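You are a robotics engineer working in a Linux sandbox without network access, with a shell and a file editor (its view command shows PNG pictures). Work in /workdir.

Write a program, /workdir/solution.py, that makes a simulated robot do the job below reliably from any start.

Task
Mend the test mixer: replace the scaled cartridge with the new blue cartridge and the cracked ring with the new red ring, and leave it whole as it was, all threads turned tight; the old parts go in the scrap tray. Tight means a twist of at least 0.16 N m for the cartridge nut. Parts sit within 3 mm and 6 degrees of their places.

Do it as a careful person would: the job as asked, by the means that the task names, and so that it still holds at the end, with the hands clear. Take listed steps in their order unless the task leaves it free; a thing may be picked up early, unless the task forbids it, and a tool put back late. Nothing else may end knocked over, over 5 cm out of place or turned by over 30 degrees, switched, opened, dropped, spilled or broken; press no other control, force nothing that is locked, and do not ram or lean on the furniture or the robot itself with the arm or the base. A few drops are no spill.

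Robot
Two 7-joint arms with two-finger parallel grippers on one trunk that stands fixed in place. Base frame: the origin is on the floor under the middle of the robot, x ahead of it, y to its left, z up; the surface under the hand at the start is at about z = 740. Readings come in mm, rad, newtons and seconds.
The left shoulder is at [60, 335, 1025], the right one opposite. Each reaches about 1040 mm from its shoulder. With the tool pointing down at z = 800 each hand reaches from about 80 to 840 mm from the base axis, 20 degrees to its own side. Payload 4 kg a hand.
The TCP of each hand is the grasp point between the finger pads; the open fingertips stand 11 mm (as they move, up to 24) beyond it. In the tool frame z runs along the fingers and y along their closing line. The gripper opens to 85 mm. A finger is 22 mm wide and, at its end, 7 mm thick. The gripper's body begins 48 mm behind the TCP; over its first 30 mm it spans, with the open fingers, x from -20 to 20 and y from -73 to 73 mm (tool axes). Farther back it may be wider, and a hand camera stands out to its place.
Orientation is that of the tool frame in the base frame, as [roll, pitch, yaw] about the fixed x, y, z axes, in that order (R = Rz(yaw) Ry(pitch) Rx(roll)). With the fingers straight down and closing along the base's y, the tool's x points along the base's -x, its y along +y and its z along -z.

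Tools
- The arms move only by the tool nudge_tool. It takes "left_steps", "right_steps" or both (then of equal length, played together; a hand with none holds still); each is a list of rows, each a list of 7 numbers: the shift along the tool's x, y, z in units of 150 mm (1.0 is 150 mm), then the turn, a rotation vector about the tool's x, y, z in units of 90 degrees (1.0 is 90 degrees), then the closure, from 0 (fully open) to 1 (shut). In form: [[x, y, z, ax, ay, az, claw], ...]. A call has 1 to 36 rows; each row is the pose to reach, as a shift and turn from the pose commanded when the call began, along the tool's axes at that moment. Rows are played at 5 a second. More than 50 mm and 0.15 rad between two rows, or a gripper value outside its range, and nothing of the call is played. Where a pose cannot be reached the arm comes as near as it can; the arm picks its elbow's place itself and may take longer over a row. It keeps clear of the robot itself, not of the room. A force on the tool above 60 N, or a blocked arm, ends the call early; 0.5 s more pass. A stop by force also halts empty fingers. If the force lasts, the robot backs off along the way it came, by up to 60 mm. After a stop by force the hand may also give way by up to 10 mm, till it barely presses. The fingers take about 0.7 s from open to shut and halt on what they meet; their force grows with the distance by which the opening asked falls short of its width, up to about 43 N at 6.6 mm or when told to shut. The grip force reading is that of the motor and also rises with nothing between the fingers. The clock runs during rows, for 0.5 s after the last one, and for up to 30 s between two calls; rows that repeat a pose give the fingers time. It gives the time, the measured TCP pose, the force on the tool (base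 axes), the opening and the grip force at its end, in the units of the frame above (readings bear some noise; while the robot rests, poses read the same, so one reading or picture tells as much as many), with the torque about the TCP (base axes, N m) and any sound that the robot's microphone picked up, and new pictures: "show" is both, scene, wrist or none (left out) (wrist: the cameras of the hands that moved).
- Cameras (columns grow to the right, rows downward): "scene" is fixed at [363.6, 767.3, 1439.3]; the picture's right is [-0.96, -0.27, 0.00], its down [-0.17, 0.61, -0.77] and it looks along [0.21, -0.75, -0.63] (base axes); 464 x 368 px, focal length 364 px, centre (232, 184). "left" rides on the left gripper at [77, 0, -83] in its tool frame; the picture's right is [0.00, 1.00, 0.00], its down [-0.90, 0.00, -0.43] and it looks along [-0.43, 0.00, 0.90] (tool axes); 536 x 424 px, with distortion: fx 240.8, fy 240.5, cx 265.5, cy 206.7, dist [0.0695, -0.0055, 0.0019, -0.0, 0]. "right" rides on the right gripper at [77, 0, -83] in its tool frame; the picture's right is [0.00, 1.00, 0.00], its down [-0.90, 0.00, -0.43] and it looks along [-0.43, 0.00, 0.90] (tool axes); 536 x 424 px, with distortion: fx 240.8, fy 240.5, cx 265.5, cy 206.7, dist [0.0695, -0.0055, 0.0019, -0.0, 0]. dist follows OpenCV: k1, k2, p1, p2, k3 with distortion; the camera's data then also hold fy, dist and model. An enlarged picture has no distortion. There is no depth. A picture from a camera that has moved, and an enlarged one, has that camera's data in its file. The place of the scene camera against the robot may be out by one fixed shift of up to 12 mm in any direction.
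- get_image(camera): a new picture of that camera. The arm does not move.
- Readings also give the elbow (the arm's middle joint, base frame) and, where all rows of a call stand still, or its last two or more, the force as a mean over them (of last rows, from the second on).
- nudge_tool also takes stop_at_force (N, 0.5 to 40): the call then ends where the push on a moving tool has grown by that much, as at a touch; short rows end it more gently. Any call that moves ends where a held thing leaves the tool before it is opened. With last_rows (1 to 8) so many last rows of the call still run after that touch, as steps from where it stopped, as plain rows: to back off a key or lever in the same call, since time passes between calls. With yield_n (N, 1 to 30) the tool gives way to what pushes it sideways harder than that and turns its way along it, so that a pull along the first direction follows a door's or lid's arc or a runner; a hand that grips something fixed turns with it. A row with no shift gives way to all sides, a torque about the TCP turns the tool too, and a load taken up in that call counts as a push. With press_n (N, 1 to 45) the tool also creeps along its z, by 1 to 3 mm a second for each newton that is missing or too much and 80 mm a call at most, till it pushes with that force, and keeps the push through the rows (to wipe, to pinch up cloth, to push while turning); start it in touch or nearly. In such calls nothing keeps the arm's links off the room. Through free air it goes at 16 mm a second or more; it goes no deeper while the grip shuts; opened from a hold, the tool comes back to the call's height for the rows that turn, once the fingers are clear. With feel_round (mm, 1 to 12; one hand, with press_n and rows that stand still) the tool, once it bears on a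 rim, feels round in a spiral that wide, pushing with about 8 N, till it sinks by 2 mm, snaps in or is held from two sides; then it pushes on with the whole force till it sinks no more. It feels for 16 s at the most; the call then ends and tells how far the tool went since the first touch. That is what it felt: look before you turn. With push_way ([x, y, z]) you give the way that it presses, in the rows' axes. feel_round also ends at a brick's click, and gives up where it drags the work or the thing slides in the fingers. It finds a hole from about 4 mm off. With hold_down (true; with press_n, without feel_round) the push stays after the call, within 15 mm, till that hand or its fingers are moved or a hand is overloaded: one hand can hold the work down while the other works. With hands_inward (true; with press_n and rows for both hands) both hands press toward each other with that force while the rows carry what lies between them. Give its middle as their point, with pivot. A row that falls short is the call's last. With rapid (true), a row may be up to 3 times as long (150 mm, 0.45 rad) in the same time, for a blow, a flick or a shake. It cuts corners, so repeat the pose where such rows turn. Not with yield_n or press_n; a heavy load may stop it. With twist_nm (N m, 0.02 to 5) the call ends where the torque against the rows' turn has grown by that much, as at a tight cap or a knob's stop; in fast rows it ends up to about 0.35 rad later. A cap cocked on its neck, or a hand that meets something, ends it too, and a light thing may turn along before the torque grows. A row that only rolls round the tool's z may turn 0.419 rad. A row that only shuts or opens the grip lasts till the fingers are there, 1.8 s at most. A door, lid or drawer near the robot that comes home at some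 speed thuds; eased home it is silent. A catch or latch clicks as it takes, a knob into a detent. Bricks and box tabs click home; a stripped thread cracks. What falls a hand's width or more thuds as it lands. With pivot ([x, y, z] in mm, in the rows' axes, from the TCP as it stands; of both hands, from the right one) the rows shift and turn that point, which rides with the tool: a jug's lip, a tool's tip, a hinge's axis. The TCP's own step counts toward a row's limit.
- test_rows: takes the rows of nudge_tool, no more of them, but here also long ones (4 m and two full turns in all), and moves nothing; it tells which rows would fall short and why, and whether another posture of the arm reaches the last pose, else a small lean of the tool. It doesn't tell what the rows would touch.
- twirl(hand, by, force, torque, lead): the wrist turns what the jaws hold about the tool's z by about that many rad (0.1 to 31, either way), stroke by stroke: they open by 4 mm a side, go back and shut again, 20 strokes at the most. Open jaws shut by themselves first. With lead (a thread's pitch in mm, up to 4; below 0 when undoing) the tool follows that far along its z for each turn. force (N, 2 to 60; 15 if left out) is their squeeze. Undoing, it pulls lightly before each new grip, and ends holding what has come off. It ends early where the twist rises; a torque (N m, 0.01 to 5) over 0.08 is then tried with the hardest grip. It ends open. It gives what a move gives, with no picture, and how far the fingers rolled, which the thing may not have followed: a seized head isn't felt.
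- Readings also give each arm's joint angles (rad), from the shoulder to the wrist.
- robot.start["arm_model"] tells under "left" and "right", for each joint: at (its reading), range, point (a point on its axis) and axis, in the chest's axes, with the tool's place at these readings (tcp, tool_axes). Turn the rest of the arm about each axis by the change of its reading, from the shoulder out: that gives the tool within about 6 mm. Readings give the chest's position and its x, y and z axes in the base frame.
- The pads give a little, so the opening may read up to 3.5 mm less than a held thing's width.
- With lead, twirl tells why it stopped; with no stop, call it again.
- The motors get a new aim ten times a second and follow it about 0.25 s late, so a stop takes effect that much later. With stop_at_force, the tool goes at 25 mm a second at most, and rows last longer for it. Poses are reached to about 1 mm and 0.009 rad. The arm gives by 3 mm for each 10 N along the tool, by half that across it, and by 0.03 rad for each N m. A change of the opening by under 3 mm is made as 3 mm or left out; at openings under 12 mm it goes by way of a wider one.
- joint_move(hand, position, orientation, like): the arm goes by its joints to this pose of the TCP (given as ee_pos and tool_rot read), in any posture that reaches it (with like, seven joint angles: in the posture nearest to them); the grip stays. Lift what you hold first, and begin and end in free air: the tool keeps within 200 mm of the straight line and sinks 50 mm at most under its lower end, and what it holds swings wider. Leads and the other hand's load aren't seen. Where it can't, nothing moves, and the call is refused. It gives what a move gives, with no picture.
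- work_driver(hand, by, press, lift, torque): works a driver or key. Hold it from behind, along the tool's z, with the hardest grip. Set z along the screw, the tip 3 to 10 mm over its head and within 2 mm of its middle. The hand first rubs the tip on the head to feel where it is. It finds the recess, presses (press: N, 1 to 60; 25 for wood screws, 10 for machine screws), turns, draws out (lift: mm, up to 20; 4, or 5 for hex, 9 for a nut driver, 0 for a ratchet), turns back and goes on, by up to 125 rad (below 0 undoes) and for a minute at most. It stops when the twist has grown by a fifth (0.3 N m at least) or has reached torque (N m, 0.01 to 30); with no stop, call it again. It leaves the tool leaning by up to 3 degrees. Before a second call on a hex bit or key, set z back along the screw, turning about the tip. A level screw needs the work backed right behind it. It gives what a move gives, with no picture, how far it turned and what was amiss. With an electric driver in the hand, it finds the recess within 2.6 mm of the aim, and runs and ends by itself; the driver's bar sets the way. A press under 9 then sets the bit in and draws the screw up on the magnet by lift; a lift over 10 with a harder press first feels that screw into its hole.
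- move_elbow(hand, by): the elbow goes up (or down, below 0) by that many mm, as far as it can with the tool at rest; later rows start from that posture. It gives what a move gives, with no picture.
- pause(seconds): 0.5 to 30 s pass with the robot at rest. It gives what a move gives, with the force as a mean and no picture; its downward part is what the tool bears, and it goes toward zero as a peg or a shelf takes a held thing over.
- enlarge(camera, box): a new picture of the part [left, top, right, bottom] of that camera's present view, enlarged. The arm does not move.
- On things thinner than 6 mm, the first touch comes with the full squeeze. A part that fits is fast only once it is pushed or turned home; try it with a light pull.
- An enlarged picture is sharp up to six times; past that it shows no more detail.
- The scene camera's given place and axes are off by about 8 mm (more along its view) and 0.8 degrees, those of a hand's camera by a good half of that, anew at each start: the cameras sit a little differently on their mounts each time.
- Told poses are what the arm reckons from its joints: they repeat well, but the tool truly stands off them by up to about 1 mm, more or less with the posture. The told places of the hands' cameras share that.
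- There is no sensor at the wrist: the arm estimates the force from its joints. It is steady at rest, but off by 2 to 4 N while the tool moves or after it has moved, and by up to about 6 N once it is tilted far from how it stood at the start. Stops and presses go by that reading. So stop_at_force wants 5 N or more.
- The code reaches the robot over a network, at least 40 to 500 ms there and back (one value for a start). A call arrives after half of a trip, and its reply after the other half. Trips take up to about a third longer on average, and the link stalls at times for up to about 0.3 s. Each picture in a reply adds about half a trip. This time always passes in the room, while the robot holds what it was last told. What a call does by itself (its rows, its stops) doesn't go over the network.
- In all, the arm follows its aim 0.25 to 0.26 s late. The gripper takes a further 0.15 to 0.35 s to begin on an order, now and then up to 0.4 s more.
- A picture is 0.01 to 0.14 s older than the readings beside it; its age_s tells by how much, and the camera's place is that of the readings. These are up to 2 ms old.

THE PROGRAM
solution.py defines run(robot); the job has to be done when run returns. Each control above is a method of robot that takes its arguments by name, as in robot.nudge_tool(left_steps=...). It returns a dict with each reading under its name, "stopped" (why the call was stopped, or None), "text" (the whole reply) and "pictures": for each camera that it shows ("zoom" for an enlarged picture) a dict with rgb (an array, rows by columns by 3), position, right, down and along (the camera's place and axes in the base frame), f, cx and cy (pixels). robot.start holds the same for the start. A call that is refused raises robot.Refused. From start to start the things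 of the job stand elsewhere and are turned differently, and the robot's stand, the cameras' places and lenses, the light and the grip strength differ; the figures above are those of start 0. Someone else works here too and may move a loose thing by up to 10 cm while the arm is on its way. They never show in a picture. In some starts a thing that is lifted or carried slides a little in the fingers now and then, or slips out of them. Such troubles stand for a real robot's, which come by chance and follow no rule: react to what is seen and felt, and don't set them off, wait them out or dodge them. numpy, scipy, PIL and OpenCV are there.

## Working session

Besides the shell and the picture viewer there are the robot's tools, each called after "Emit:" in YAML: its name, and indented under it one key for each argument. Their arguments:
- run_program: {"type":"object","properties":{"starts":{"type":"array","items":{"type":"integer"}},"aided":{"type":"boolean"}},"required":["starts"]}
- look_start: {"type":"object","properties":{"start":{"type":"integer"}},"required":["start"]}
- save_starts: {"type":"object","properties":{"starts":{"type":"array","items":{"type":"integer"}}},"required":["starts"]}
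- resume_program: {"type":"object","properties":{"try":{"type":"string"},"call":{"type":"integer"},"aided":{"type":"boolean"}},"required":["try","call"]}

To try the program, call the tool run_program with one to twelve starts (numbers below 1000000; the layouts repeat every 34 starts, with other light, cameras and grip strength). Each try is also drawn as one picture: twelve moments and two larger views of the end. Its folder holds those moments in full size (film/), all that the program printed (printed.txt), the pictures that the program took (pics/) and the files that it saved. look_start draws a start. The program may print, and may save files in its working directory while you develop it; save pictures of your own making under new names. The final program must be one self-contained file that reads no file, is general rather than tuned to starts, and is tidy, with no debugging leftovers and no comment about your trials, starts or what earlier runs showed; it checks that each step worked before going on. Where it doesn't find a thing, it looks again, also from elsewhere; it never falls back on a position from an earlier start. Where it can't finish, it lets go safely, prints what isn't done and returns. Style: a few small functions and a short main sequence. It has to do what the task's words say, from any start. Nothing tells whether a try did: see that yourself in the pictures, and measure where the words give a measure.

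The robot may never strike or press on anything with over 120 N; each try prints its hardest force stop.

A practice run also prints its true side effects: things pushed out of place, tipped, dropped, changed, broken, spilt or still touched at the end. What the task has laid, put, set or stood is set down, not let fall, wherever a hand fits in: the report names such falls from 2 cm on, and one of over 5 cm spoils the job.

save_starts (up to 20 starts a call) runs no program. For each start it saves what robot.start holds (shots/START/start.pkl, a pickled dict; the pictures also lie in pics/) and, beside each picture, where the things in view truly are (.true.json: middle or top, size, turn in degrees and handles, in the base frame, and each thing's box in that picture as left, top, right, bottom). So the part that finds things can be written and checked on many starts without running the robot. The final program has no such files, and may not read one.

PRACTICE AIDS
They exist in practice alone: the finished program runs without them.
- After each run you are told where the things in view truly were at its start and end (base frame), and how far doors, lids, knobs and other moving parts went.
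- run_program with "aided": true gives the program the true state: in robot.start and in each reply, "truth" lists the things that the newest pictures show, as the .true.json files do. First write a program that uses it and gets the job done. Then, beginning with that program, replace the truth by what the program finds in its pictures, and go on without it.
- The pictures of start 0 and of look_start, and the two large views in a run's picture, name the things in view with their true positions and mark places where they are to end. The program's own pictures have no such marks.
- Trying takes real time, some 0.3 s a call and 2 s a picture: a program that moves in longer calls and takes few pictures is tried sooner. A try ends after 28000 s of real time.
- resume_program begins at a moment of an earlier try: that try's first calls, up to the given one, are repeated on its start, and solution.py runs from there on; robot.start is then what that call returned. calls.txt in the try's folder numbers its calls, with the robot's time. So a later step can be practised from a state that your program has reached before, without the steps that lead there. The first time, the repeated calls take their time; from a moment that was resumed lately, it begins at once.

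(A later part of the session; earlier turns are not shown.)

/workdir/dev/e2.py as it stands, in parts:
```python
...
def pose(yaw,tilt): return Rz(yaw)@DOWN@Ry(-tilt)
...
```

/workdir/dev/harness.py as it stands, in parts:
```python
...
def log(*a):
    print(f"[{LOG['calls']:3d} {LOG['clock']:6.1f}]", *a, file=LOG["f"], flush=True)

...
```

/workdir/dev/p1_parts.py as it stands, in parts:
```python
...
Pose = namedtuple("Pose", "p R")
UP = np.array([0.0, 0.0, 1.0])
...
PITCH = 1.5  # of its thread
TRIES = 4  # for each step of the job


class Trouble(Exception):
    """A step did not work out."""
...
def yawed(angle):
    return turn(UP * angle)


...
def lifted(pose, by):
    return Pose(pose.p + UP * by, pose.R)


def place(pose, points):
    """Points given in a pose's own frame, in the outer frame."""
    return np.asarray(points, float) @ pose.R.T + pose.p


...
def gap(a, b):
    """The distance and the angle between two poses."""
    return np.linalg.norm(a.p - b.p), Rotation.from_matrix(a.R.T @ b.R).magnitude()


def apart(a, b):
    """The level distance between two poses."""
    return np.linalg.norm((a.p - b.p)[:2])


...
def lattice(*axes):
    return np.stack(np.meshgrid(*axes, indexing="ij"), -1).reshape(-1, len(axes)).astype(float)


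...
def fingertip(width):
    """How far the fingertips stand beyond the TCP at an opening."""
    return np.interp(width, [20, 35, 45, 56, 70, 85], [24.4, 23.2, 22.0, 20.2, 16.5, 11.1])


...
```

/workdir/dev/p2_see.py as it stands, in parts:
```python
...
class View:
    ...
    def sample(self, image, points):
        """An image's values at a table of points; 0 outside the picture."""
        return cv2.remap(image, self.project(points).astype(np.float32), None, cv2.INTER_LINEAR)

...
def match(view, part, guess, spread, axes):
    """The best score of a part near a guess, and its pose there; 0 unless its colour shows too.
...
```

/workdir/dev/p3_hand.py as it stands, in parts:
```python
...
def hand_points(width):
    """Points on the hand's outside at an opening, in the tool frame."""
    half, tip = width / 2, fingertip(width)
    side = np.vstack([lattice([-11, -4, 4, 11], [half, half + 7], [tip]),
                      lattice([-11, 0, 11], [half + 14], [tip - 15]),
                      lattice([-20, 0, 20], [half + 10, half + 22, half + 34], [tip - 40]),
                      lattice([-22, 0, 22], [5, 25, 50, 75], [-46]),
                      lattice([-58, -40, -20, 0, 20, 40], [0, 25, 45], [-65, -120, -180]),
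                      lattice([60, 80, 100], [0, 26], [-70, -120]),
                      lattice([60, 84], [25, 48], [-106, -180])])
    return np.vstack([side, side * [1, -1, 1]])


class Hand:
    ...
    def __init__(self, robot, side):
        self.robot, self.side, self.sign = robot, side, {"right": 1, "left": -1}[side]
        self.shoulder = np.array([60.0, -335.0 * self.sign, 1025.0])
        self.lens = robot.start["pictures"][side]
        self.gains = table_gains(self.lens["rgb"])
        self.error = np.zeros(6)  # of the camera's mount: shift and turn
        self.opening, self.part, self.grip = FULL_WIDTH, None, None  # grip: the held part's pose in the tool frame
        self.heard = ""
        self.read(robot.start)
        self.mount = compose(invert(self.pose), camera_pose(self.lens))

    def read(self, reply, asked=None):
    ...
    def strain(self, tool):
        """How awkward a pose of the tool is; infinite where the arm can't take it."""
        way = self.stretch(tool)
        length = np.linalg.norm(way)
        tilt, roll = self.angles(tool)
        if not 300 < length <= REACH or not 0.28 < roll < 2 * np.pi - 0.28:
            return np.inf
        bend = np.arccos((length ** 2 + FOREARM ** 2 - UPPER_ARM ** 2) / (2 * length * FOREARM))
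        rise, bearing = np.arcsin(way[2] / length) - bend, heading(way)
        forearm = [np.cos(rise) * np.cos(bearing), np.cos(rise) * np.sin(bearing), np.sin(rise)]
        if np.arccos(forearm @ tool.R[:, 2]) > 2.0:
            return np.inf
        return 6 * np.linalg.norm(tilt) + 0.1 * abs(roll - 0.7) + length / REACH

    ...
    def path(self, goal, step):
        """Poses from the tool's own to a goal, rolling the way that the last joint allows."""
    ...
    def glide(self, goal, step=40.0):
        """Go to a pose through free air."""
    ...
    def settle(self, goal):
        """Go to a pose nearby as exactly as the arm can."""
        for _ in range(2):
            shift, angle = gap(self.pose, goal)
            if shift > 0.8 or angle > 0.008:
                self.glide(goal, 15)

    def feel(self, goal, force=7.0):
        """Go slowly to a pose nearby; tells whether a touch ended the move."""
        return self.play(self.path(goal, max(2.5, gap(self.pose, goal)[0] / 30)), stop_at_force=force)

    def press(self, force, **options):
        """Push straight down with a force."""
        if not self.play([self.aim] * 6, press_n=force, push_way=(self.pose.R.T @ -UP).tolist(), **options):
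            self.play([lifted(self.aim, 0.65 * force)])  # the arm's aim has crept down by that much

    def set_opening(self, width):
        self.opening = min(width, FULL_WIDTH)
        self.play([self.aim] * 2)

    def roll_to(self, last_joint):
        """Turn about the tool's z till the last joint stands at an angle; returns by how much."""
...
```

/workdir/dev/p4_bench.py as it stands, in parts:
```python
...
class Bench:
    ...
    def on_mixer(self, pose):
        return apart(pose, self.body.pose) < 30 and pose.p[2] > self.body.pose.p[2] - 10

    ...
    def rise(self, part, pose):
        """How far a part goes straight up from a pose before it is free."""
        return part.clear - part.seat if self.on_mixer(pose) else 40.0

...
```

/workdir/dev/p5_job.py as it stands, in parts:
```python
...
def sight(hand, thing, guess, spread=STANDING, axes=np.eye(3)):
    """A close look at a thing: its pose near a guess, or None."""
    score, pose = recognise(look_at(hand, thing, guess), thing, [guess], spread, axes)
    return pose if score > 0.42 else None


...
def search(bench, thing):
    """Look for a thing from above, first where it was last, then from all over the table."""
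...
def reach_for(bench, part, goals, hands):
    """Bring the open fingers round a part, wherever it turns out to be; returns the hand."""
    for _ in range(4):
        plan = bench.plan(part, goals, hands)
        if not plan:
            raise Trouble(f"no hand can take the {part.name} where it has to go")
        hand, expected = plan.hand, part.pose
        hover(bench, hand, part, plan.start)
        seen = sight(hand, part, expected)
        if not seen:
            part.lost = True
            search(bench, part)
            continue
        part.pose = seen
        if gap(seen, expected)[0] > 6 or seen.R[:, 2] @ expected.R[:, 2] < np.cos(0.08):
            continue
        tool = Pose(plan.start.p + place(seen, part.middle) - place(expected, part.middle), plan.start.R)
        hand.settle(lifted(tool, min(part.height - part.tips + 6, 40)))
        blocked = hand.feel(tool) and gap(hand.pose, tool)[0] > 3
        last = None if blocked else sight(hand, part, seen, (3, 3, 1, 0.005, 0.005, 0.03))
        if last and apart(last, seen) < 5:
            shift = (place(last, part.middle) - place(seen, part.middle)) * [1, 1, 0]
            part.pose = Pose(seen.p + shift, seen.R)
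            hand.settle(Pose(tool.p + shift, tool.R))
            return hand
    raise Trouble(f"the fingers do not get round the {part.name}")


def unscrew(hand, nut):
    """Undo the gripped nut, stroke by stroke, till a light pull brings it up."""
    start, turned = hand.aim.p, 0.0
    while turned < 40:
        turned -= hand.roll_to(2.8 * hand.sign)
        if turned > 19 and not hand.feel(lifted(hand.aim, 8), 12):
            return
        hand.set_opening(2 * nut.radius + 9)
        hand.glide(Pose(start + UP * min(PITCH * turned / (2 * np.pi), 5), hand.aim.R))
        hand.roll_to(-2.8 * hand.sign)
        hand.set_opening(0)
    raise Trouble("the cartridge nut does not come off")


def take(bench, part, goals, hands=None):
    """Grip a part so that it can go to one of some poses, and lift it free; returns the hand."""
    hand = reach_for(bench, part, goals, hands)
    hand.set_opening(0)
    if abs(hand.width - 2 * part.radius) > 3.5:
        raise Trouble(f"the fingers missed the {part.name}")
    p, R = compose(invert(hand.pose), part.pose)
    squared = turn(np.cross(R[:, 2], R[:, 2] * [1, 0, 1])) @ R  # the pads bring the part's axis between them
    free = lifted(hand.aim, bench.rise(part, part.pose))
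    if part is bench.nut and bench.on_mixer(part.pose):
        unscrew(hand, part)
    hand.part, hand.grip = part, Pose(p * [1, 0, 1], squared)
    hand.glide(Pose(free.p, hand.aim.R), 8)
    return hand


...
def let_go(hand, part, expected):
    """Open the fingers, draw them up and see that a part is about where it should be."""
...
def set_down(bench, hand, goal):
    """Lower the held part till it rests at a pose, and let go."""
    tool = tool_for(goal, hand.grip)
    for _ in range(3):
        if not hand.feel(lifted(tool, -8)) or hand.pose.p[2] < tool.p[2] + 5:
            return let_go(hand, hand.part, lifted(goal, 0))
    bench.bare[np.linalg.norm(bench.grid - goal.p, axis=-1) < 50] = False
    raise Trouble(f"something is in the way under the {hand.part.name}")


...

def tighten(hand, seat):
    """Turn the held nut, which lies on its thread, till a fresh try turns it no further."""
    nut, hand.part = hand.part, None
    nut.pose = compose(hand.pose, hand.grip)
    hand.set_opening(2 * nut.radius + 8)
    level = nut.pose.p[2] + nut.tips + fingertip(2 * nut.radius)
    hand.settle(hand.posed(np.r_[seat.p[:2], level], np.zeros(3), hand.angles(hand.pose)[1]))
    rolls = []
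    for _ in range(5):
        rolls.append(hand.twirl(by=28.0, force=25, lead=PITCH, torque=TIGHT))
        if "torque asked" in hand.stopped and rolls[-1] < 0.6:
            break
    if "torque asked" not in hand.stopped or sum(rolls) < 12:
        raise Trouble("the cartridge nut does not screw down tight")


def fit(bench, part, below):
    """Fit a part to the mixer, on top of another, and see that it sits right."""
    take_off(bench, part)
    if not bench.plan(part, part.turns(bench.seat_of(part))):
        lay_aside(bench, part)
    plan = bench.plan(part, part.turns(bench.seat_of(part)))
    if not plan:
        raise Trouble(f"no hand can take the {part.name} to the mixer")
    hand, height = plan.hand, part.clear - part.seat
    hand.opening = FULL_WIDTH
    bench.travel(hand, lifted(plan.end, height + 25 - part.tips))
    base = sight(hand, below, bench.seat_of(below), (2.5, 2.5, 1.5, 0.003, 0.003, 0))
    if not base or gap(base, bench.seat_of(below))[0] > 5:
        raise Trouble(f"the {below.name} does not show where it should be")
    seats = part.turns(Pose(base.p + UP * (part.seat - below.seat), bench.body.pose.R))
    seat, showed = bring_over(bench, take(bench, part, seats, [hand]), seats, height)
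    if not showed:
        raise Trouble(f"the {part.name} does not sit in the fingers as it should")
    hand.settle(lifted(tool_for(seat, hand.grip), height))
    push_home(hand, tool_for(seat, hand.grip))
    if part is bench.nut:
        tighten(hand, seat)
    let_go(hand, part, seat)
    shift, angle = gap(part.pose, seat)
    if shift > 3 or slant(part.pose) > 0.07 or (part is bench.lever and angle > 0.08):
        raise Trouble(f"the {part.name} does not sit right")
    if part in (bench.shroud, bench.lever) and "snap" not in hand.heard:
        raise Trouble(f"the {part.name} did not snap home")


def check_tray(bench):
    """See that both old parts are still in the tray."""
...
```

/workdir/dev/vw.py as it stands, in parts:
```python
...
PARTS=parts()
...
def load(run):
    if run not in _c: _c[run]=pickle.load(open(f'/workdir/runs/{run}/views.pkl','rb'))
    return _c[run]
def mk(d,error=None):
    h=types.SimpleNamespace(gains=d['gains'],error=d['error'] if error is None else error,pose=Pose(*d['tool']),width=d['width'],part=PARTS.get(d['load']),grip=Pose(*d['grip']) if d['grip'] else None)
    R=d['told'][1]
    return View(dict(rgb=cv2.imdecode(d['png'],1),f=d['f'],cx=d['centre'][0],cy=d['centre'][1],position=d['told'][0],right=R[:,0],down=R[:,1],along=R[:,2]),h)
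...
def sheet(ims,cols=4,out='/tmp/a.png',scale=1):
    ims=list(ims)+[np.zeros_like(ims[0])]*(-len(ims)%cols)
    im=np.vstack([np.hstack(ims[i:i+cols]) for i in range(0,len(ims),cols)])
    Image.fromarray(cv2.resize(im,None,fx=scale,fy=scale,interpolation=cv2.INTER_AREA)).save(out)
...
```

```bash
cd /workdir && for s in 8 16; do for n in $(grep -n "TROUBLE the shroud" runs/018_start$s/log.txt | cut -d: -f1); do sed -n "$((n-12)),$((n))p" runs/018_start$s/log.txt | cut -c1-230; echo; done; done; n=$(grep -n "push_home" runs/018_start16/log.txt | tail -2 | head -1 | cut -d: -f1); sed -n "$n,$((n+12))p" runs/018_start16/log.txt | cut -c1-230
```

```text
[258  621.6]     nudge r 2  p [ 680.4 -101.3  962.7] F [-1.2 -0.3  0.2] Tz -0.06 w 55.2 j [ 0.2  1.  -0.6  0.6  0.5  1.6  2.3] 
[259  621.6]   see 65 r shroud  score 0.73 (0.74 0.73) p [ 680.51 -101.7   924.66] axis [-0.01 -0.01  1.  ] yaw 164.1 moved [-0.   -0.59  1.2 ] ERR [ 0.51 -1.7  -1.34] true tilt/yaw [   0. -100.] 0.4s
[260  623.7]     nudge r 2  p [ 680.1 -101.   961.9] F [ 0.1 -0.2  0.5] Tz -0.02 w 55.2 j [ 0.2  1.  -0.6  0.5  0.5  1.6  2.4] 
[260  623.7] push_home right
[261  627.4]     nudge r 14 {'stop_at_force': 7.0} p [ 680.3 -101.   928.1] F [ 0.9 -1.  -0.5] Tz -0.01 w 55.2 j [ 0.2  1.  -0.6  0.6  0.5  1.6  2.3] 
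[262  631.9]     nudge r 18 {'stop_at_force': 8} p [ 680.7 -100.9  890.4] F [-0.4 -1.6  1.8] Tz -0.09 w 55.2 j [ 0.2  1.1 -0.6  0.7  0.5  1.5  2.3] STOP stopped in row 18 (right hand): the force on the tool changed by as much as w
[263  633.9]     nudge r 6 {'press_n': 22} p [ 681.6 -101.   887.6] F [-5.1 -4.5 18.6] Tz -0.15 w 54.9 j [ 0.2  1.1 -0.6  0.7  0.5  1.4  2.3] 
[264  635.0]     nudge r 1  p [ 681.3 -100.9  888.9] F [-0.3 -2.4  1.9] Tz -0.04 w 54.9 j [ 0.2  1.1 -0.6  0.7  0.5  1.4  2.3] 
[264  635.0] let_go right shroud
[265  636.6]     nudge r 2  p [ 680.6 -100.   887.7] F [-0.1 -0.9  0. ] Tz -0.15 w 69.9 j [ 0.2  1.1 -0.6  0.7  0.5  1.4  2.3] 
[266  638.5]     nudge r 5  p [ 680.8 -100.7  946.5] F [0.6 1.5 1.6] Tz -0.09 w 69.9 j [ 0.2  1.  -0.6  0.6  0.5  1.6  2.3] 
[267  638.5]   see 66 r shroud  score 0.63 (0.62 0.63) p [ 679.94 -101.1   852.23] axis [-0.  0.  1.] yaw 159.8 moved [-0.36  0.08  2.86] ERR [-0.06 -2.1  -0.77] true tilt/yaw [  0. -97.] 0.4s
[267  638.5] TROUBLE the shroud did not snap home

[262  653.3]     nudge l 2  p [680.4  51.7 965.2] F [-0.6 -0.6  0. ] Tz 0.14 w 55.5 j [ 0.4  1.  -0.3  0.6  0.3  1.6  2.4] 
[263  653.3]   see 74 l shroud  score 0.68 (0.68 0.68) p [680.74  52.08 925.35] axis [-0.01 -0.    1.  ] yaw -165.3 moved [-0.02  0.13  0.45] ERR [ 0.74  1.08 -0.65] true tilt/yaw [  0. -78.] 0.4s
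[264  655.6]     nudge l 2  p [680.5  51.8 965.2] F [-0.5 -0.5  0.1] Tz 0.08 w 55.5 j [ 0.4  1.  -0.3  0.6  0.3  1.6  2.4] 
[264  655.6] push_home left
[265  659.4]     nudge l 14 {'stop_at_force': 7.0} p [680.9  51.4 932.6] F [ 1.1  0.1 -1. ] Tz -0.01 w 55.5 j [ 0.4  1.  -0.3  0.6  0.3  1.5  2.3] 
[266  664.2]     nudge l 18 {'stop_at_force': 8} p [680.5  51.8 893.3] F [0.1 0.5 2.1] Tz 0.09 w 55.5 j [ 0.3  1.  -0.3  0.7  0.3  1.4  2.3] STOP stopped in row 18 (left hand): the force on the tool changed by as much as was asked
[267  666.3]     nudge l 6 {'press_n': 22} p [681.8  51.3 892.1] F [-3.7  3.2 19.8] Tz 0.05 w 55.5 j [ 0.3  1.  -0.3  0.8  0.3  1.3  2.3] 
[268  667.4]     nudge l 1  p [681.   51.8 892.5] F [0.4 0.5 3.8] Tz 0.01 w 55.5 j [ 0.3  1.  -0.3  0.8  0.3  1.4  2.3] 
[268  667.4] let_go left shroud
[269  669.1]     nudge l 2  p [680.1  52.2 890.5] F [0.7 0.2 0. ] Tz -0.01 w 70.5 j [ 0.3  1.  -0.3  0.7  0.3  1.4  2.3] 
[270  671.2]     nudge l 5  p [680.2  51.6 949.5] F [-0.1 -0.2  0.2] Tz 0.01 w 70.5 j [ 0.4  1.  -0.3  0.6  0.3  1.5  2.3] 
[271  671.2]   see 75 l shroud  score 0.64 (0.64 0.64) p [680.82  51.67 852.88] axis [0. 0. 1.] yaw -163.5 moved [ 0.23 -0.24  1.62] ERR [ 0.82  1.67 -0.12] true tilt/yaw [  0. -78.] 0.4s
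[271  671.2] TROUBLE the shroud did not snap home

[301  736.1]     nudge l 2  p [679.3  51.5 965.8] F [-1.2 -0.1  1.1] Tz 0.18 w 55.2 j [ 0.4  1.  -0.4  0.6  0.4  1.6  2.3] 
[302  736.1]   see 83 l shroud  score 0.68 (0.71 0.68) p [680.32  51.42 925.48] axis [-0.  0.  1.] yaw -163.9 moved [ 0.16 -0.07  0.22] ERR [ 1.32  1.42 -0.52] true tilt/yaw [  0. -81.] 0.4s
[303  738.7]     nudge l 2  p [679.3  51.4 965.7] F [-1.   0.   1.6] Tz 0.14 w 55.2 j [ 0.4  1.  -0.4  0.6  0.4  1.6  2.4] 
[303  738.7] push_home left
[304  742.4]     nudge l 14 {'stop_at_force': 7.0} p [679.9  52.  932.5] F [0.8 0.4 0.3] Tz 0.21 w 55.2 j [ 0.3  1.  -0.4  0.7  0.4  1.5  2.3] 
[305  746.9]     nudge l 18 {'stop_at_force': 8} p [679.9  51.3 893.2] F [-1.   0.9  5.3] Tz -0.02 w 55.2 j [ 0.3  1.  -0.4  0.8  0.4  1.4  2.3] 
[306  749.0]     nudge l 6 {'press_n': 22} p [681.2  51.2 890.5] F [-2.6  2.9 18.7] Tz 0.05 w 54.8 j [ 0.3  1.  -0.4  0.8  0.4  1.3  2.3] 
[307  750.1]     nudge l 1  p [680.5  51.2 891.3] F [0.9 0.9 3.6] Tz -0.01 w 54.8 j [ 0.3  1.  -0.4  0.8  0.4  1.4  2.3] 
[307  750.1] let_go left shroud
[308  752.2]     nudge l 2  p [680.6  51.3 891.5] F [-0.2  0.8  0. ] Tz 0.02 w 70.0 j [ 0.3  1.  -0.4  0.8  0.4  1.4  2.3] 
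[309  754.2]     nudge l 5  p [679.9  51.  946.9] F [ 0.  -0.4  0.9] Tz 0.18 w 70.0 j [ 0.3  1.  -0.4  0.6  0.4  1.5  2.3] 
[310  754.2]   see 84 l shroud  score 0.63 (0.64 0.63) p [680.91  51.71 852.81] axis [ 0. -0.  1.] yaw -163.7 moved [0.6  0.33 1.38] ERR [ 0.91  1.71 -0.19] true tilt/yaw [  0. -86.] 0.5s
[310  754.2] TROUBLE the shroud did not snap home

[342  820.6] push_home left
[343  824.3]     nudge l 14 {'stop_at_force': 7.0} p [680.5  52.2 931.1] F [-1.   0.4  0.4] Tz 0.05 w 54.5 j [ 0.3  1.  -0.4  0.6  0.4  1.5  2.3] 
[344  825.7]     nudge l 2  p [680.5  52.2 931. ] F [-1.   0.4  0.4] Tz 0.06 w 54.5 j [ 0.3  1.  -0.4  0.6  0.4  1.5  2.3] 
[345  827.0]     nudge l 2  p [680.   51.4 930.8] F [-0.9  0.9  0.3] Tz 0.07 w 54.5 j [ 0.3  1.  -0.4  0.6  0.4  1.5  2.3] 
[346  831.5]     nudge l 18 {'stop_at_force': 8} p [680.4  51.6 892.7] F [-1.   0.8  6.4] Tz 0.12 w 54.5 j [ 0.3  1.  -0.4  0.7  0.4  1.4  2.3] 
[347  833.6]     nudge l 6 {'press_n': 22} p [680.6  51.4 891.4] F [-5.   2.8 21.6] Tz 0.04 w 54.5 j [ 0.3  1.  -0.4  0.8  0.4  1.4  2.3] 
[347  833.6]       TEXT heard: snap KEY
[348  834.8]     nudge l 1  p [680.7  51.4 891.4] F [ 0.6 -0.2  3.2] Tz 0.08 w 54.5 j [ 0.3  1.  -0.4  0.8  0.4  1.4  2.3] 
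[348  834.8] let_go left shroud
[349  836.6]     nudge l 2  p [679.9  51.8 889.4] F [ 0.2 -0.1  0.2] Tz 0.03 w 70.8 j [ 0.3  1.  -0.4  0.8  0.4  1.4  2.3] 
[350  838.6]     nudge l 5  p [680.1  52.1 948.1] F [-0.1  0.1  0.4] Tz 0.06 w 70.8 j [ 0.3  1.  -0.4  0.6  0.4  1.5  2.3] 
[351  838.6]   see 93 l shroud  score 0.59 (0.60 0.59) p [681.29  51.58 851.91] axis [ 0. -0.  1.] yaw -163.3 moved [0.85 0.15 0.71] ERR [ 1.29  1.58 -0.09] true tilt/yaw [  0. -86.] 0.4s
[351  838.6] fit lever shroud
```

```bash
cd /workdir && cat > /tmp/st.py <<'E'
import re,glob,numpy as np
np.set_printoptions(suppress=True,precision=1,linewidth=200)
def vec(s): return np.array(s.split(),float)
for d in sorted(glob.glob('runs/018_start*')):
    L=open(d+'/log.txt').read().split('\n')
    body=vec(re.search(r'body \[(.*?)\]',[l for l in L if 'END' in l][0]).group(1))
    i=[k for k,l in enumerate(L) if 'unscrew' in l][0]
    sees=[vec(re.search(r' p \[(.*?)\]',l).group(1))-body for l in L[:i] if 'see' in l and 'cartridge nut' in l]
    j=i+1
    P=[];F=[]
    while 'nudge' in L[j]:
        w=float(re.search(r' w ([\d.]+)',L[j]).group(1))
        if w<51 and 'stop_at' not in L[j] and 'nudge' in L[j+1]: P.append(vec(re.search(r' p \[(.*?)\]',L[j]).group(1))-body);F.append(vec(re.search(r' F \[(.*?)\]',L[j]).group(1)))
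        j+=1
    P=np.array(P);F=np.array(F)
    pulls=[(re.search(r' p \[(.*?)\]',L[k-1]).group(1).split()[2],re.search(r' p \[(.*?)\]',L[k]).group(1).split()[2],'STOP' in L[k]) for k in range(i,j) if 'stop_at' in L[k]]
    print(d[9:],body[:2],'sights',sees[-2][:2],sees[-1][:2],'gripped',P.mean(0)[:2],'F',F.mean(0)[:2],'Fmax %.0f'%np.linalg.norm(F[:,:2],axis=1).max(),pulls)
E
python3 /tmp/st.py; grep -l "slipped" runs/*/log.txt | while read f; do echo $f $(grep -c TOSSED $f) $(grep "TROUBLE.*slipped" $f | sed 's/.*TROUBLE the//; s/slipped.*//' | tr '\n' ';'); done | awk '$2==0'; ls -d runs/*/ | sed 's/_start.*//' | uniq -c | tr '\n' ' '
```

```text
start13 [630.2   0. ] sights [0.2 0.1] [ 0.  -0.4] gripped [ 0.  -0.1] F [-2.9 -0.6] Fmax 6 [('890.2', '897.', False)]
start14 [629.7 -49.2] sights [ 0.5 -0.1] [-0.3 -0. ] gripped [0.1 0.1] F [2.  1.2] Fmax 6 [('891.7', '898.4', False)]
start15 [630.2 -49.4] sights [-0.4  0.5] [-0.2  0.6] gripped [-0.1  0.2] F [-1.7 -1.3] Fmax 9 [('892.5', '895.1', False)]
start16 [679.8  50.8] sights [0.9 0.4] [1.1 0.6] gripped [0.5 0.2] F [-3.5  0.9] Fmax 8 [('890.9', '898.8', False)]
start17 [630.   -0.1] sights [0.9 0.3] [ 2.6 -0.2] gripped [0.5 1. ] F [-8.2 -1.1] Fmax 19 [('890.4', '890.4', False)]
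start18 [679.8 -99.9] sights [0.3 0.3] [0.1 0.6] gripped [0.4 0.4] F [-1.3 -1.2] Fmax 5 [('890.6', '897.9', False)]
start20 [629.8  -0.7] sights [-0.2 -0.2] [-0.2  0. ] gripped [-0.   0.8] F [-1.9  3.1] Fmax 6 [('891.7', '895.9', False)]
start21 [629.9 -50.6] sights [1.  0.1] [0.8 0.1] gripped [0.4 0.5] F [-2.3  1.8] Fmax 7 [('892.2', '896.6', False)]
start29 [ 630.3 -149.8] sights [0.5 0.5] [0.5 0.2] gripped [0.1 0.3] F [-3.6 -0.5] Fmax 11 [('889.6', '896.9', False)]
start30 [629.7  50.5] sights [ 0.7 -1.1] [ 1.1 -1.1] gripped [ 0.5 -0.9] F [-4.2  2.3] Fmax 12 [('891.1', '898.6', False)]
start4 [630.7 -49.4] sights [-0.2 -0.2] [ 0.3 -0.1] gripped [-0.6  0. ] F [-2.7  0.1] Fmax 6 [('890.7', '897.4', False)]
start8 [ 679.4 -100.6] sights [ 0.8 -0.6] [ 0.5 -1. ] gripped [ 0.8 -0.8] F [-1.5  1. ] Fmax 7 [('888.2', '892.1', False)]
runs/015_start8/log.txt 0 blue cartridge ;
runs/016_start0/log.txt 0 blue cartridge ;
runs/018_start14/log.txt 0 lever ;
runs/018_start8/log.txt 0 lever ;
      1 runs/002       1 runs/004       1 runs/005       1 runs/006       1 runs/007       1 runs/008       1 runs/009       1 runs/010       6 runs/011       1 runs/012       1 runs/013       1 runs/014       4 runs/015       4 runs/016       8 runs/017      12 runs/018 
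```

```bash
cd /workdir && mkdir -p dev/old/v18 && cp dev/p[1-5]_*.py dev/old/v18/ && python3 - <<'E'
import re
def sub(path, old, new, count=1):
    s=open(path).read()
    assert s.count(old)>=1, (path, old)
    open(path,'w').write(s.replace(old,new,count))
P1,P2,P3,P4,P5=[f'dev/{n}.py' for n in ('p1_parts','p2_see','p3_hand','p4_bench','p5_job')]
# sight line, liking
sub(P3,'''    """Points on the hand's outside at an opening, in the tool frame."""''','''    """Points on the hand's outside at an opening and on its camera's line of sight, in the tool frame."""''')
sub(P3,'''                      lattice([60, 84], [25, 48], [-106, -180])])''','''                      lattice([60, 84], [25, 48], [-106, -180]),
                      np.linspace([30, 8, -25], [70, 8, -70], 4)])''')
sub(P3,'''        self.heard = ""
''','''        self.heard, self.favoured_roll = "", ROLLS[0]
''')
sub(P3,'0.1 * abs(roll - 0.7)','0.1 * abs(roll - self.favoured_roll)')
sub(P1,'''TRIES = 4  # for each step of the job
''','''THREAD = 6 * np.pi  # the nut's way from the first touch till it is tight
ROLLS = (0.7, 2.0, 3.3, 1.3)  # how the hands like to be turned at the first try of a step, and at further ones
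''')
sub(P5,'''        blocked = hand.feel(tool) and gap(hand.pose, tool)[0] > 3
        last = None if blocked else sight(hand, part, seen, (3, 3, 1, 0.005, 0.005, 0.03))
        if last and apart(last, seen) < 5:
            shift = (place(last, part.middle) - place(seen, part.middle)) * [1, 1, 0]
            part.pose = Pose(seen.p + shift, seen.R)
            hand.settle(Pose(tool.p + shift, tool.R))
            return hand
''','''        if not hand.feel(tool) or gap(hand.pose, tool)[0] < 3:
            return hand
''')
sub(P5,'''def unscrew(hand, nut):
    """Undo the gripped nut, stroke by stroke, till a light pull brings it up."""
    start, turned = hand.aim.p, 0.0
    while turned < 40:
        turned -= hand.roll_to(2.8 * hand.sign)
        if turned > 19 and not hand.feel(lifted(hand.aim, 8), 12):
            return
''','''def unscrew(hand, nut, axis):
    """Undo the gripped nut, stroke by stroke, till a light pull brings it up."""
    start, turned = np.r_[axis[:2], hand.aim.p[2]], 0.0
    while turned < 2 * THREAD:
        turned -= hand.roll_to(2.8 * hand.sign)
        before = hand.pose.p[2]
        if turned > THREAD and not hand.feel(lifted(hand.aim, 16), 12) and hand.pose.p[2] > before + 8:
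            return
''')
sub(P5,'''    free = lifted(hand.aim, bench.rise(part, part.pose))
    if part is bench.nut and bench.on_mixer(part.pose):
        unscrew(hand, part)
    hand.part, hand.grip = part, Pose(p * [1, 0, 1], squared)
    hand.glide(Pose(free.p, hand.aim.R), 8)
''','''    free = hand.aim.p[2] + bench.rise(part, part.pose)
    if part is bench.nut and bench.on_mixer(part.pose):
        unscrew(hand, part, bench.body.pose.p)
    hand.part, hand.grip = part, Pose(p * [1, 0, 1], squared)
    hand.glide(lifted(hand.aim, free - hand.aim.p[2]), 8)
''')
sub(P5,'return let_go(hand, hand.part, lifted(goal, 0))','return let_go(hand, hand.part, goal)')
sub(P5,'''def tighten(hand, seat):''','''def press_on_top(hand, part):
    """Press a part that lies on its seat home with the fingertips."""
    hand.set_opening(26)
    tool = Pose(place(part.pose, UP * part.height) - fingertip(26) * hand.aim.R[:, 2], hand.aim.R)
    hand.settle(lifted(tool, 12))
    hand.feel(lifted(tool, -5))
    hand.press(38)
    hand.glide(lifted(hand.aim, 30))


def tighten(hand, seat):''')
sub(P5,'''    if part in (bench.shroud, bench.lever) and "snap" not in hand.heard:
        raise Trouble(f"the {part.name} did not snap home")
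''','''    if part in (bench.shroud, bench.lever) and "snap" not in hand.heard:
        press_on_top(hand, part)
        if "snap" not in hand.heard:
            raise Trouble(f"the {part.name} does not snap home")
''')
E
grep -n "TOSSED\|TROUBLE" runs/017_start*/log.txt | cut -c1-170 | head -90
```

```text
runs/017_start10/log.txt:50:[ 54   91.3] TOSSED blue cartridge table 0.8
runs/017_start10/log.txt:51:[ 54   91.3] TROUBLE the blue cartridge slipped out of the fingers
runs/017_start10/log.txt:78:[ 73  128.1] TROUBLE something is in the way under the blue cartridge
runs/017_start10/log.txt:132:[112  211.0] TOSSED lever plate 0
runs/017_start10/log.txt:133:[112  211.0] TROUBLE the lever slipped out of the fingers
runs/017_start10/log.txt:193:[170  258.4] TROUBLE the lever is not to be seen
runs/017_start10/log.txt:252:[227  309.5] TROUBLE the lever is not to be seen
runs/017_start10/log.txt:312:[285  359.5] TROUBLE the lever is not to be seen
runs/017_start10/log.txt:371:[342  409.4] TROUBLE the lever is not to be seen
runs/017_start11/log.txt:46:[ 53   92.5] TOSSED blue cartridge table 0.8
runs/017_start11/log.txt:47:[ 53   92.5] TROUBLE the blue cartridge slipped out of the fingers
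runs/017_start11/log.txt:94:[ 87  158.4] TOSSED lever plate 0
runs/017_start11/log.txt:95:[ 87  158.4] TROUBLE the lever slipped out of the fingers
runs/017_start11/log.txt:157:[147  203.0] TROUBLE the lever is not to be seen
runs/017_start11/log.txt:219:[207  252.7] TROUBLE the lever is not to be seen
runs/017_start11/log.txt:281:[267  302.3] TROUBLE the lever is not to be seen
runs/017_start11/log.txt:343:[327  350.5] TROUBLE the lever is not to be seen
runs/017_start12/log.txt:54:[ 57   91.0] TOSSED blue cartridge table 0.8
runs/017_start12/log.txt:55:[ 57   91.0] TROUBLE the blue cartridge slipped out of the fingers
runs/017_start12/log.txt:124:[108  178.4] TOSSED lever mixer 0
runs/017_start12/log.txt:125:[108  178.4] TROUBLE the lever slipped out of the fingers
runs/017_start12/log.txt:169:[141  229.8] TOSSED shroud mixer 0
runs/017_start12/log.txt:170:[141  229.8] TROUBLE the shroud slipped out of the fingers
runs/017_start12/log.txt:213:[173  285.6] TOSSED shroud plate 0
runs/017_start12/log.txt:214:[173  285.6] TROUBLE the shroud slipped out of the fingers
runs/017_start12/log.txt:236:[191  310.7] TOSSED cracked ring mixer 0
runs/017_start12/log.txt:237:[191  310.7] TROUBLE the cracked ring slipped out of the fingers
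runs/017_start12/log.txt:323:[263  443.3] TOSSED cartridge nut plate 0
runs/017_start12/log.txt:324:[263  443.3] TROUBLE the cartridge nut slipped out of the fingers
runs/017_start12/log.txt:364:[300  481.0] TROUBLE the cartridge nut is not to be seen
runs/017_start12/log.txt:383:[315  495.9] TROUBLE no hand can take the cartridge nut where it has to go
runs/017_start12/log.txt:398:[326  516.7] TOSSED scaled cartridge plate 0
runs/017_start12/log.txt:399:[326  516.7] TROUBLE the scaled cartridge slipped out of the fingers
runs/017_start12/log.txt:412:[333  520.0] TROUBLE no hand can take the scaled cartridge where it has to go
runs/017_start12/log.txt:417:[333  520.0] TROUBLE no hand can take the scaled cartridge where it has to go
runs/017_start12/log.txt:422:[333  520.0] TROUBLE no hand can take the scaled cartridge where it has to go
runs/017_start12/log.txt:427:[333  520.0] TROUBLE no hand can take the scaled cartridge where it has to go
runs/017_start4/log.txt:54:[ 58   95.8] TOSSED blue cartridge table 0.8
runs/017_start4/log.txt:55:[ 58   95.8] TROUBLE the blue cartridge slipped out of the fingers
runs/017_start4/log.txt:122:[106  192.4] TOSSED lever mixer 0
runs/017_start4/log.txt:123:[106  192.4] TROUBLE the lever slipped out of the fingers
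runs/017_start4/log.txt:186:[167  251.0] TROUBLE the lever is not to be seen
runs/017_start4/log.txt:249:[228  314.1] TROUBLE the lever is not to be seen
runs/017_start4/log.txt:312:[289  376.6] TROUBLE the lever is not to be seen
runs/017_start4/log.txt:373:[348  439.5] TROUBLE the lever is not to be seen
runs/017_start5/log.txt:46:[ 53   87.3] TOSSED blue cartridge table 0.8
runs/017_start5/log.txt:47:[ 53   87.3] TROUBLE the blue cartridge slipped out of the fingers
runs/017_start5/log.txt:95:[ 88  157.1] TOSSED lever mixer 0
runs/017_start5/log.txt:96:[ 88  157.1] TROUBLE the lever slipped out of the fingers
runs/017_start5/log.txt:162:[152  213.6] TROUBLE the lever is not to be seen
runs/017_start5/log.txt:226:[214  275.5] TROUBLE the lever is not to be seen
runs/017_start5/log.txt:290:[276  335.1] TROUBLE the lever is not to be seen
runs/017_start5/log.txt:355:[339  395.6] TROUBLE the lever is not to be seen
runs/017_start6/log.txt:60:[ 62  114.5] TOSSED blue cartridge table 0.8
runs/017_start6/log.txt:61:[ 62  114.5] TROUBLE the blue cartridge slipped out of the fingers
runs/017_start6/log.txt:84:[ 79  151.7] TOSSED lever plate 0
runs/017_start6/log.txt:85:[ 79  151.7] TROUBLE the lever slipped out of the fingers
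runs/017_start6/log.txt:149:[141  219.0] TROUBLE the lever is not to be seen
runs/017_start6/log.txt:213:[203  292.7] TROUBLE the lever is not to be seen
runs/017_start6/log.txt:277:[265  365.4] TROUBLE the lever is not to be seen
runs/017_start6/log.txt:340:[326  437.0] TROUBLE the lever is not to be seen
runs/017_start7/log.txt:60:[ 63   96.2] TOSSED blue cartridge table 0.8
runs/017_start7/log.txt:61:[ 63   96.2] TROUBLE the blue cartridge slipped out of the fingers
runs/017_start7/log.txt:108:[ 97  157.4] TOSSED lever plate 0
runs/017_start7/log.txt:109:[ 97  157.4] TROUBLE the lever slipped out of the fingers
runs/017_start7/log.txt:130:[113  180.9] TOSSED shroud mixer 0
runs/017_start7/log.txt:131:[113  180.9] TROUBLE the shroud slipped out of the fingers
runs/017_start7/log.txt:174:[146  238.1] TOSSED shroud table 0.8
runs/017_start7/log.txt:175:[146  238.1] TROUBLE the shroud slipped out of the fingers
runs/017_start7/log.txt:223:[181  301.4] TROUBLE the fingers do not get round the shroud
runs/017_start7/log.txt:269:[215  376.2] TROUBLE the fingers do not get round the shroud
runs/017_start7/log.txt:315:[249  450.9] TROUBLE the fingers do not get round the shroud
runs/017_start7/log.txt:358:[280  504.3] TROUBLE the fingers do not get round the shroud
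runs/017_start7/log.txt:372:[291  528.6] TOSSED cracked ring mixer 0
runs/017_start7/log.txt:373:[291  528.6] TROUBLE the cracked ring slipped out of the fingers
runs/017_start9/log.txt:44:[ 49   77.2] TROUBLE the blue cartridge slipped out of the fingers
runs/017_start9/log.txt:65:[ 64   98.8] TOSSED lever plate 0
runs/017_start9/log.txt:66:[ 64   98.8] TROUBLE the lever slipped out of the fingers
runs/017_start9/log.txt:124:[120  142.3] TROUBLE the lever is not to be seen
runs/017_start9/log.txt:183:[177  191.3] TROUBLE the lever is not to be seen
runs/017_start9/log.txt:242:[234  241.0] TROUBLE the lever is not to be seen
runs/017_start9/log.txt:300:[290  289.9] TROUBLE the lever is not to be seen
```

```bash
cd /workdir && for s in 10 11 4 5 6 9; do n=$(grep -n "TOSSED lever" runs/017_start$s/log.txt | cut -d: -f1); echo $s $(sed -n "$n,$((n+30))p" runs/017_start$s/log.txt | grep "see " | head -2 | cut -c1-60); done; python3 - <<'E'
import sys; sys.path.insert(0,'dev')
from vw import *
for s in (10,11,4,5,6,9):
    V=load(f'017_start{s}'); t=V[-1]['truth'].get('mixer lever'); print(s,{k:t[k] for k in ('centre','tilt','yaw','foot_top_z','size') if k in t})
E
```

```text
10 [116 214.3] see 42 lever nothing 0 [117 214.3] see 43 lever nothing 0
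11 [ 91 161.7] see 34 lever nothing 0 [ 92 161.7] see 35 lever nothing 0
4 [110 195.6] see 44 lever nothing 0 [111 195.6] see 45 lever nothing 0
5 [ 92 160.1] see 35 lever nothing 0 [ 93 160.1] see 36 lever nothing 0
6 [ 83 155.4] see 35 lever nothing 0 [ 84 155.4] see 36 lever nothing 0
9 [ 68 101.9] see 30 lever nothing 0 [ 69 101.9] see 31 lever nothing 0
10 {'centre': [709.0, -234.0, 752.0], 'tilt': 180, 'yaw': -159.0, 'foot_top_z': [740.0, 764.0], 'size': [52.0, 121.0, 24.0]}
11 {'centre': [542.0, -341.0, 752.0], 'tilt': 180, 'yaw': 57.0, 'foot_top_z': [740.0, 764.0], 'size': [52.0, 121.0, 24.0]}
4 {'centre': [440.0, 59.0, 752.0], 'tilt': 180, 'yaw': 116.0, 'foot_top_z': [740.0, 764.0], 'size': [52.0, 121.0, 24.0]}
5 {'centre': [544.0, 36.0, 752.0], 'tilt': 180, 'yaw': -67.0, 'foot_top_z': [740.0, 764.0], 'size': [52.0, 121.0, 24.0]}
6 {'centre': [673.0, -130.0, 772.0], 'tilt': 180, 'yaw': 149.0, 'foot_top_z': [760.0, 784.0], 'size': [52.0, 121.0, 24.0]}
9 {'centre': [752.0, -146.0, 752.0], 'tilt': 180, 'yaw': -151.0, 'foot_top_z': [740.0, 764.0], 'size': [52.0, 121.0, 24.0]}
```

```bash
cd /workdir && python3 dev/vw.py 017_start10 41 42 017_start11 33 34 017_start4 43 44 017_start5 34 35 017_start6 34 35 017_start9 29 30
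```

```text
(no output)
```

View /tmp/a.png

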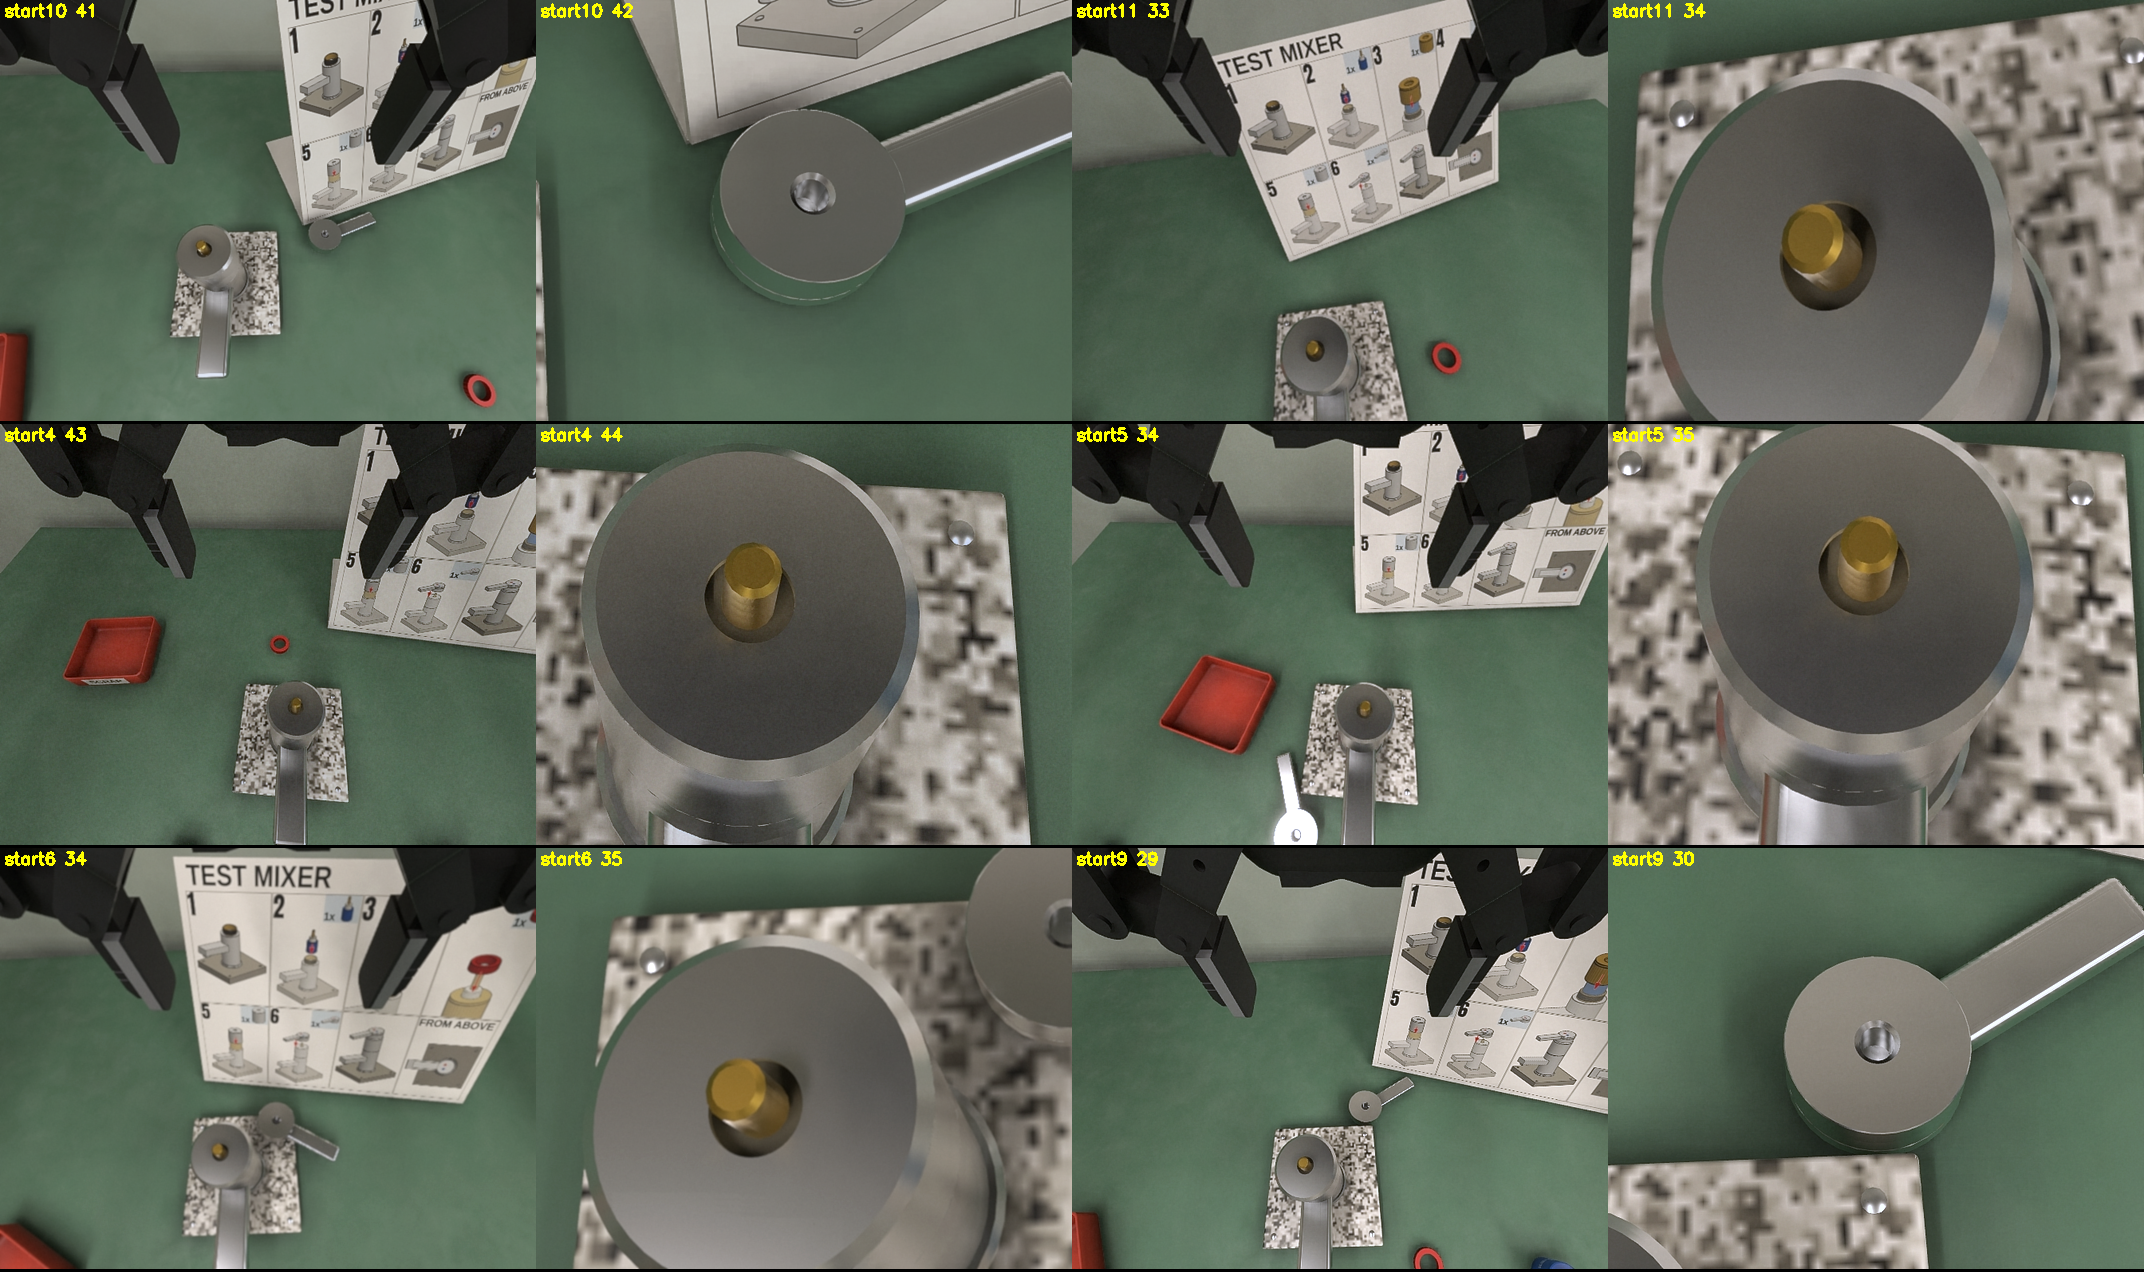

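```bash
cd /workdir && cat > /tmp/h.py <<'E'
import sys; sys.path.insert(0,'dev')
from vw import *
lev=PARTS['lever']; lev.holes=(6,0)
ims=[]
for run,n,z in (('017_start9',30,764),('017_start10',42,764)):
    d=load(run)[n-1]; v=mk(d); t=load(run)[-1]['truth']['mixer lever']
    best=None
    for a in (np.radians(t['yaw'])+k*np.pi/2 for k in range(4)):
        R=yawed(a)@np.diag([1.,-1,-1]); c=np.array(t['centre']); g=Pose(np.r_[c[:2]-34.5*R[:2,0],z],R)
        s,p=match(v,lev,g,(3,3,1,.005,.005,.0),np.eye(3))
        if best is None or s>best[0]: best=(s,p,a)
    s,p,a=best; print(s,p.p,np.degrees(a))
    # rectified views at several heights of the lever frame
    row=[]
    for h in (12,16,20,24):
        xs,ys=np.meshgrid(np.arange(-30,100,0.25),np.arange(-30,30,0.25))
        im=v.sample(v.rgb,place(p,np.dstack([xs,ys,np.full_like(xs,h)])))
        im=np.clip(im,0,255).astype(np.uint8).copy()
        for y in (-12,0,12): im[int((y+30)*4),::6]=(255,0,255)
        for x in (0,95): im[::6,int((x+30)*4)]=(255,0,255)
        cv2.putText(im,f'z={h}',(4,16),0,.6,(255,255,0),2); row.append(im)
    ims+=row
sheet(ims,4)
E
python3 /tmp/h.py
```

```text
0.6991237438770138 [ 736.35 -115.38  764.47] -61.0
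0.6363258712943097 [ 695.77 -203.36  764.23] -69.00000000000001
```

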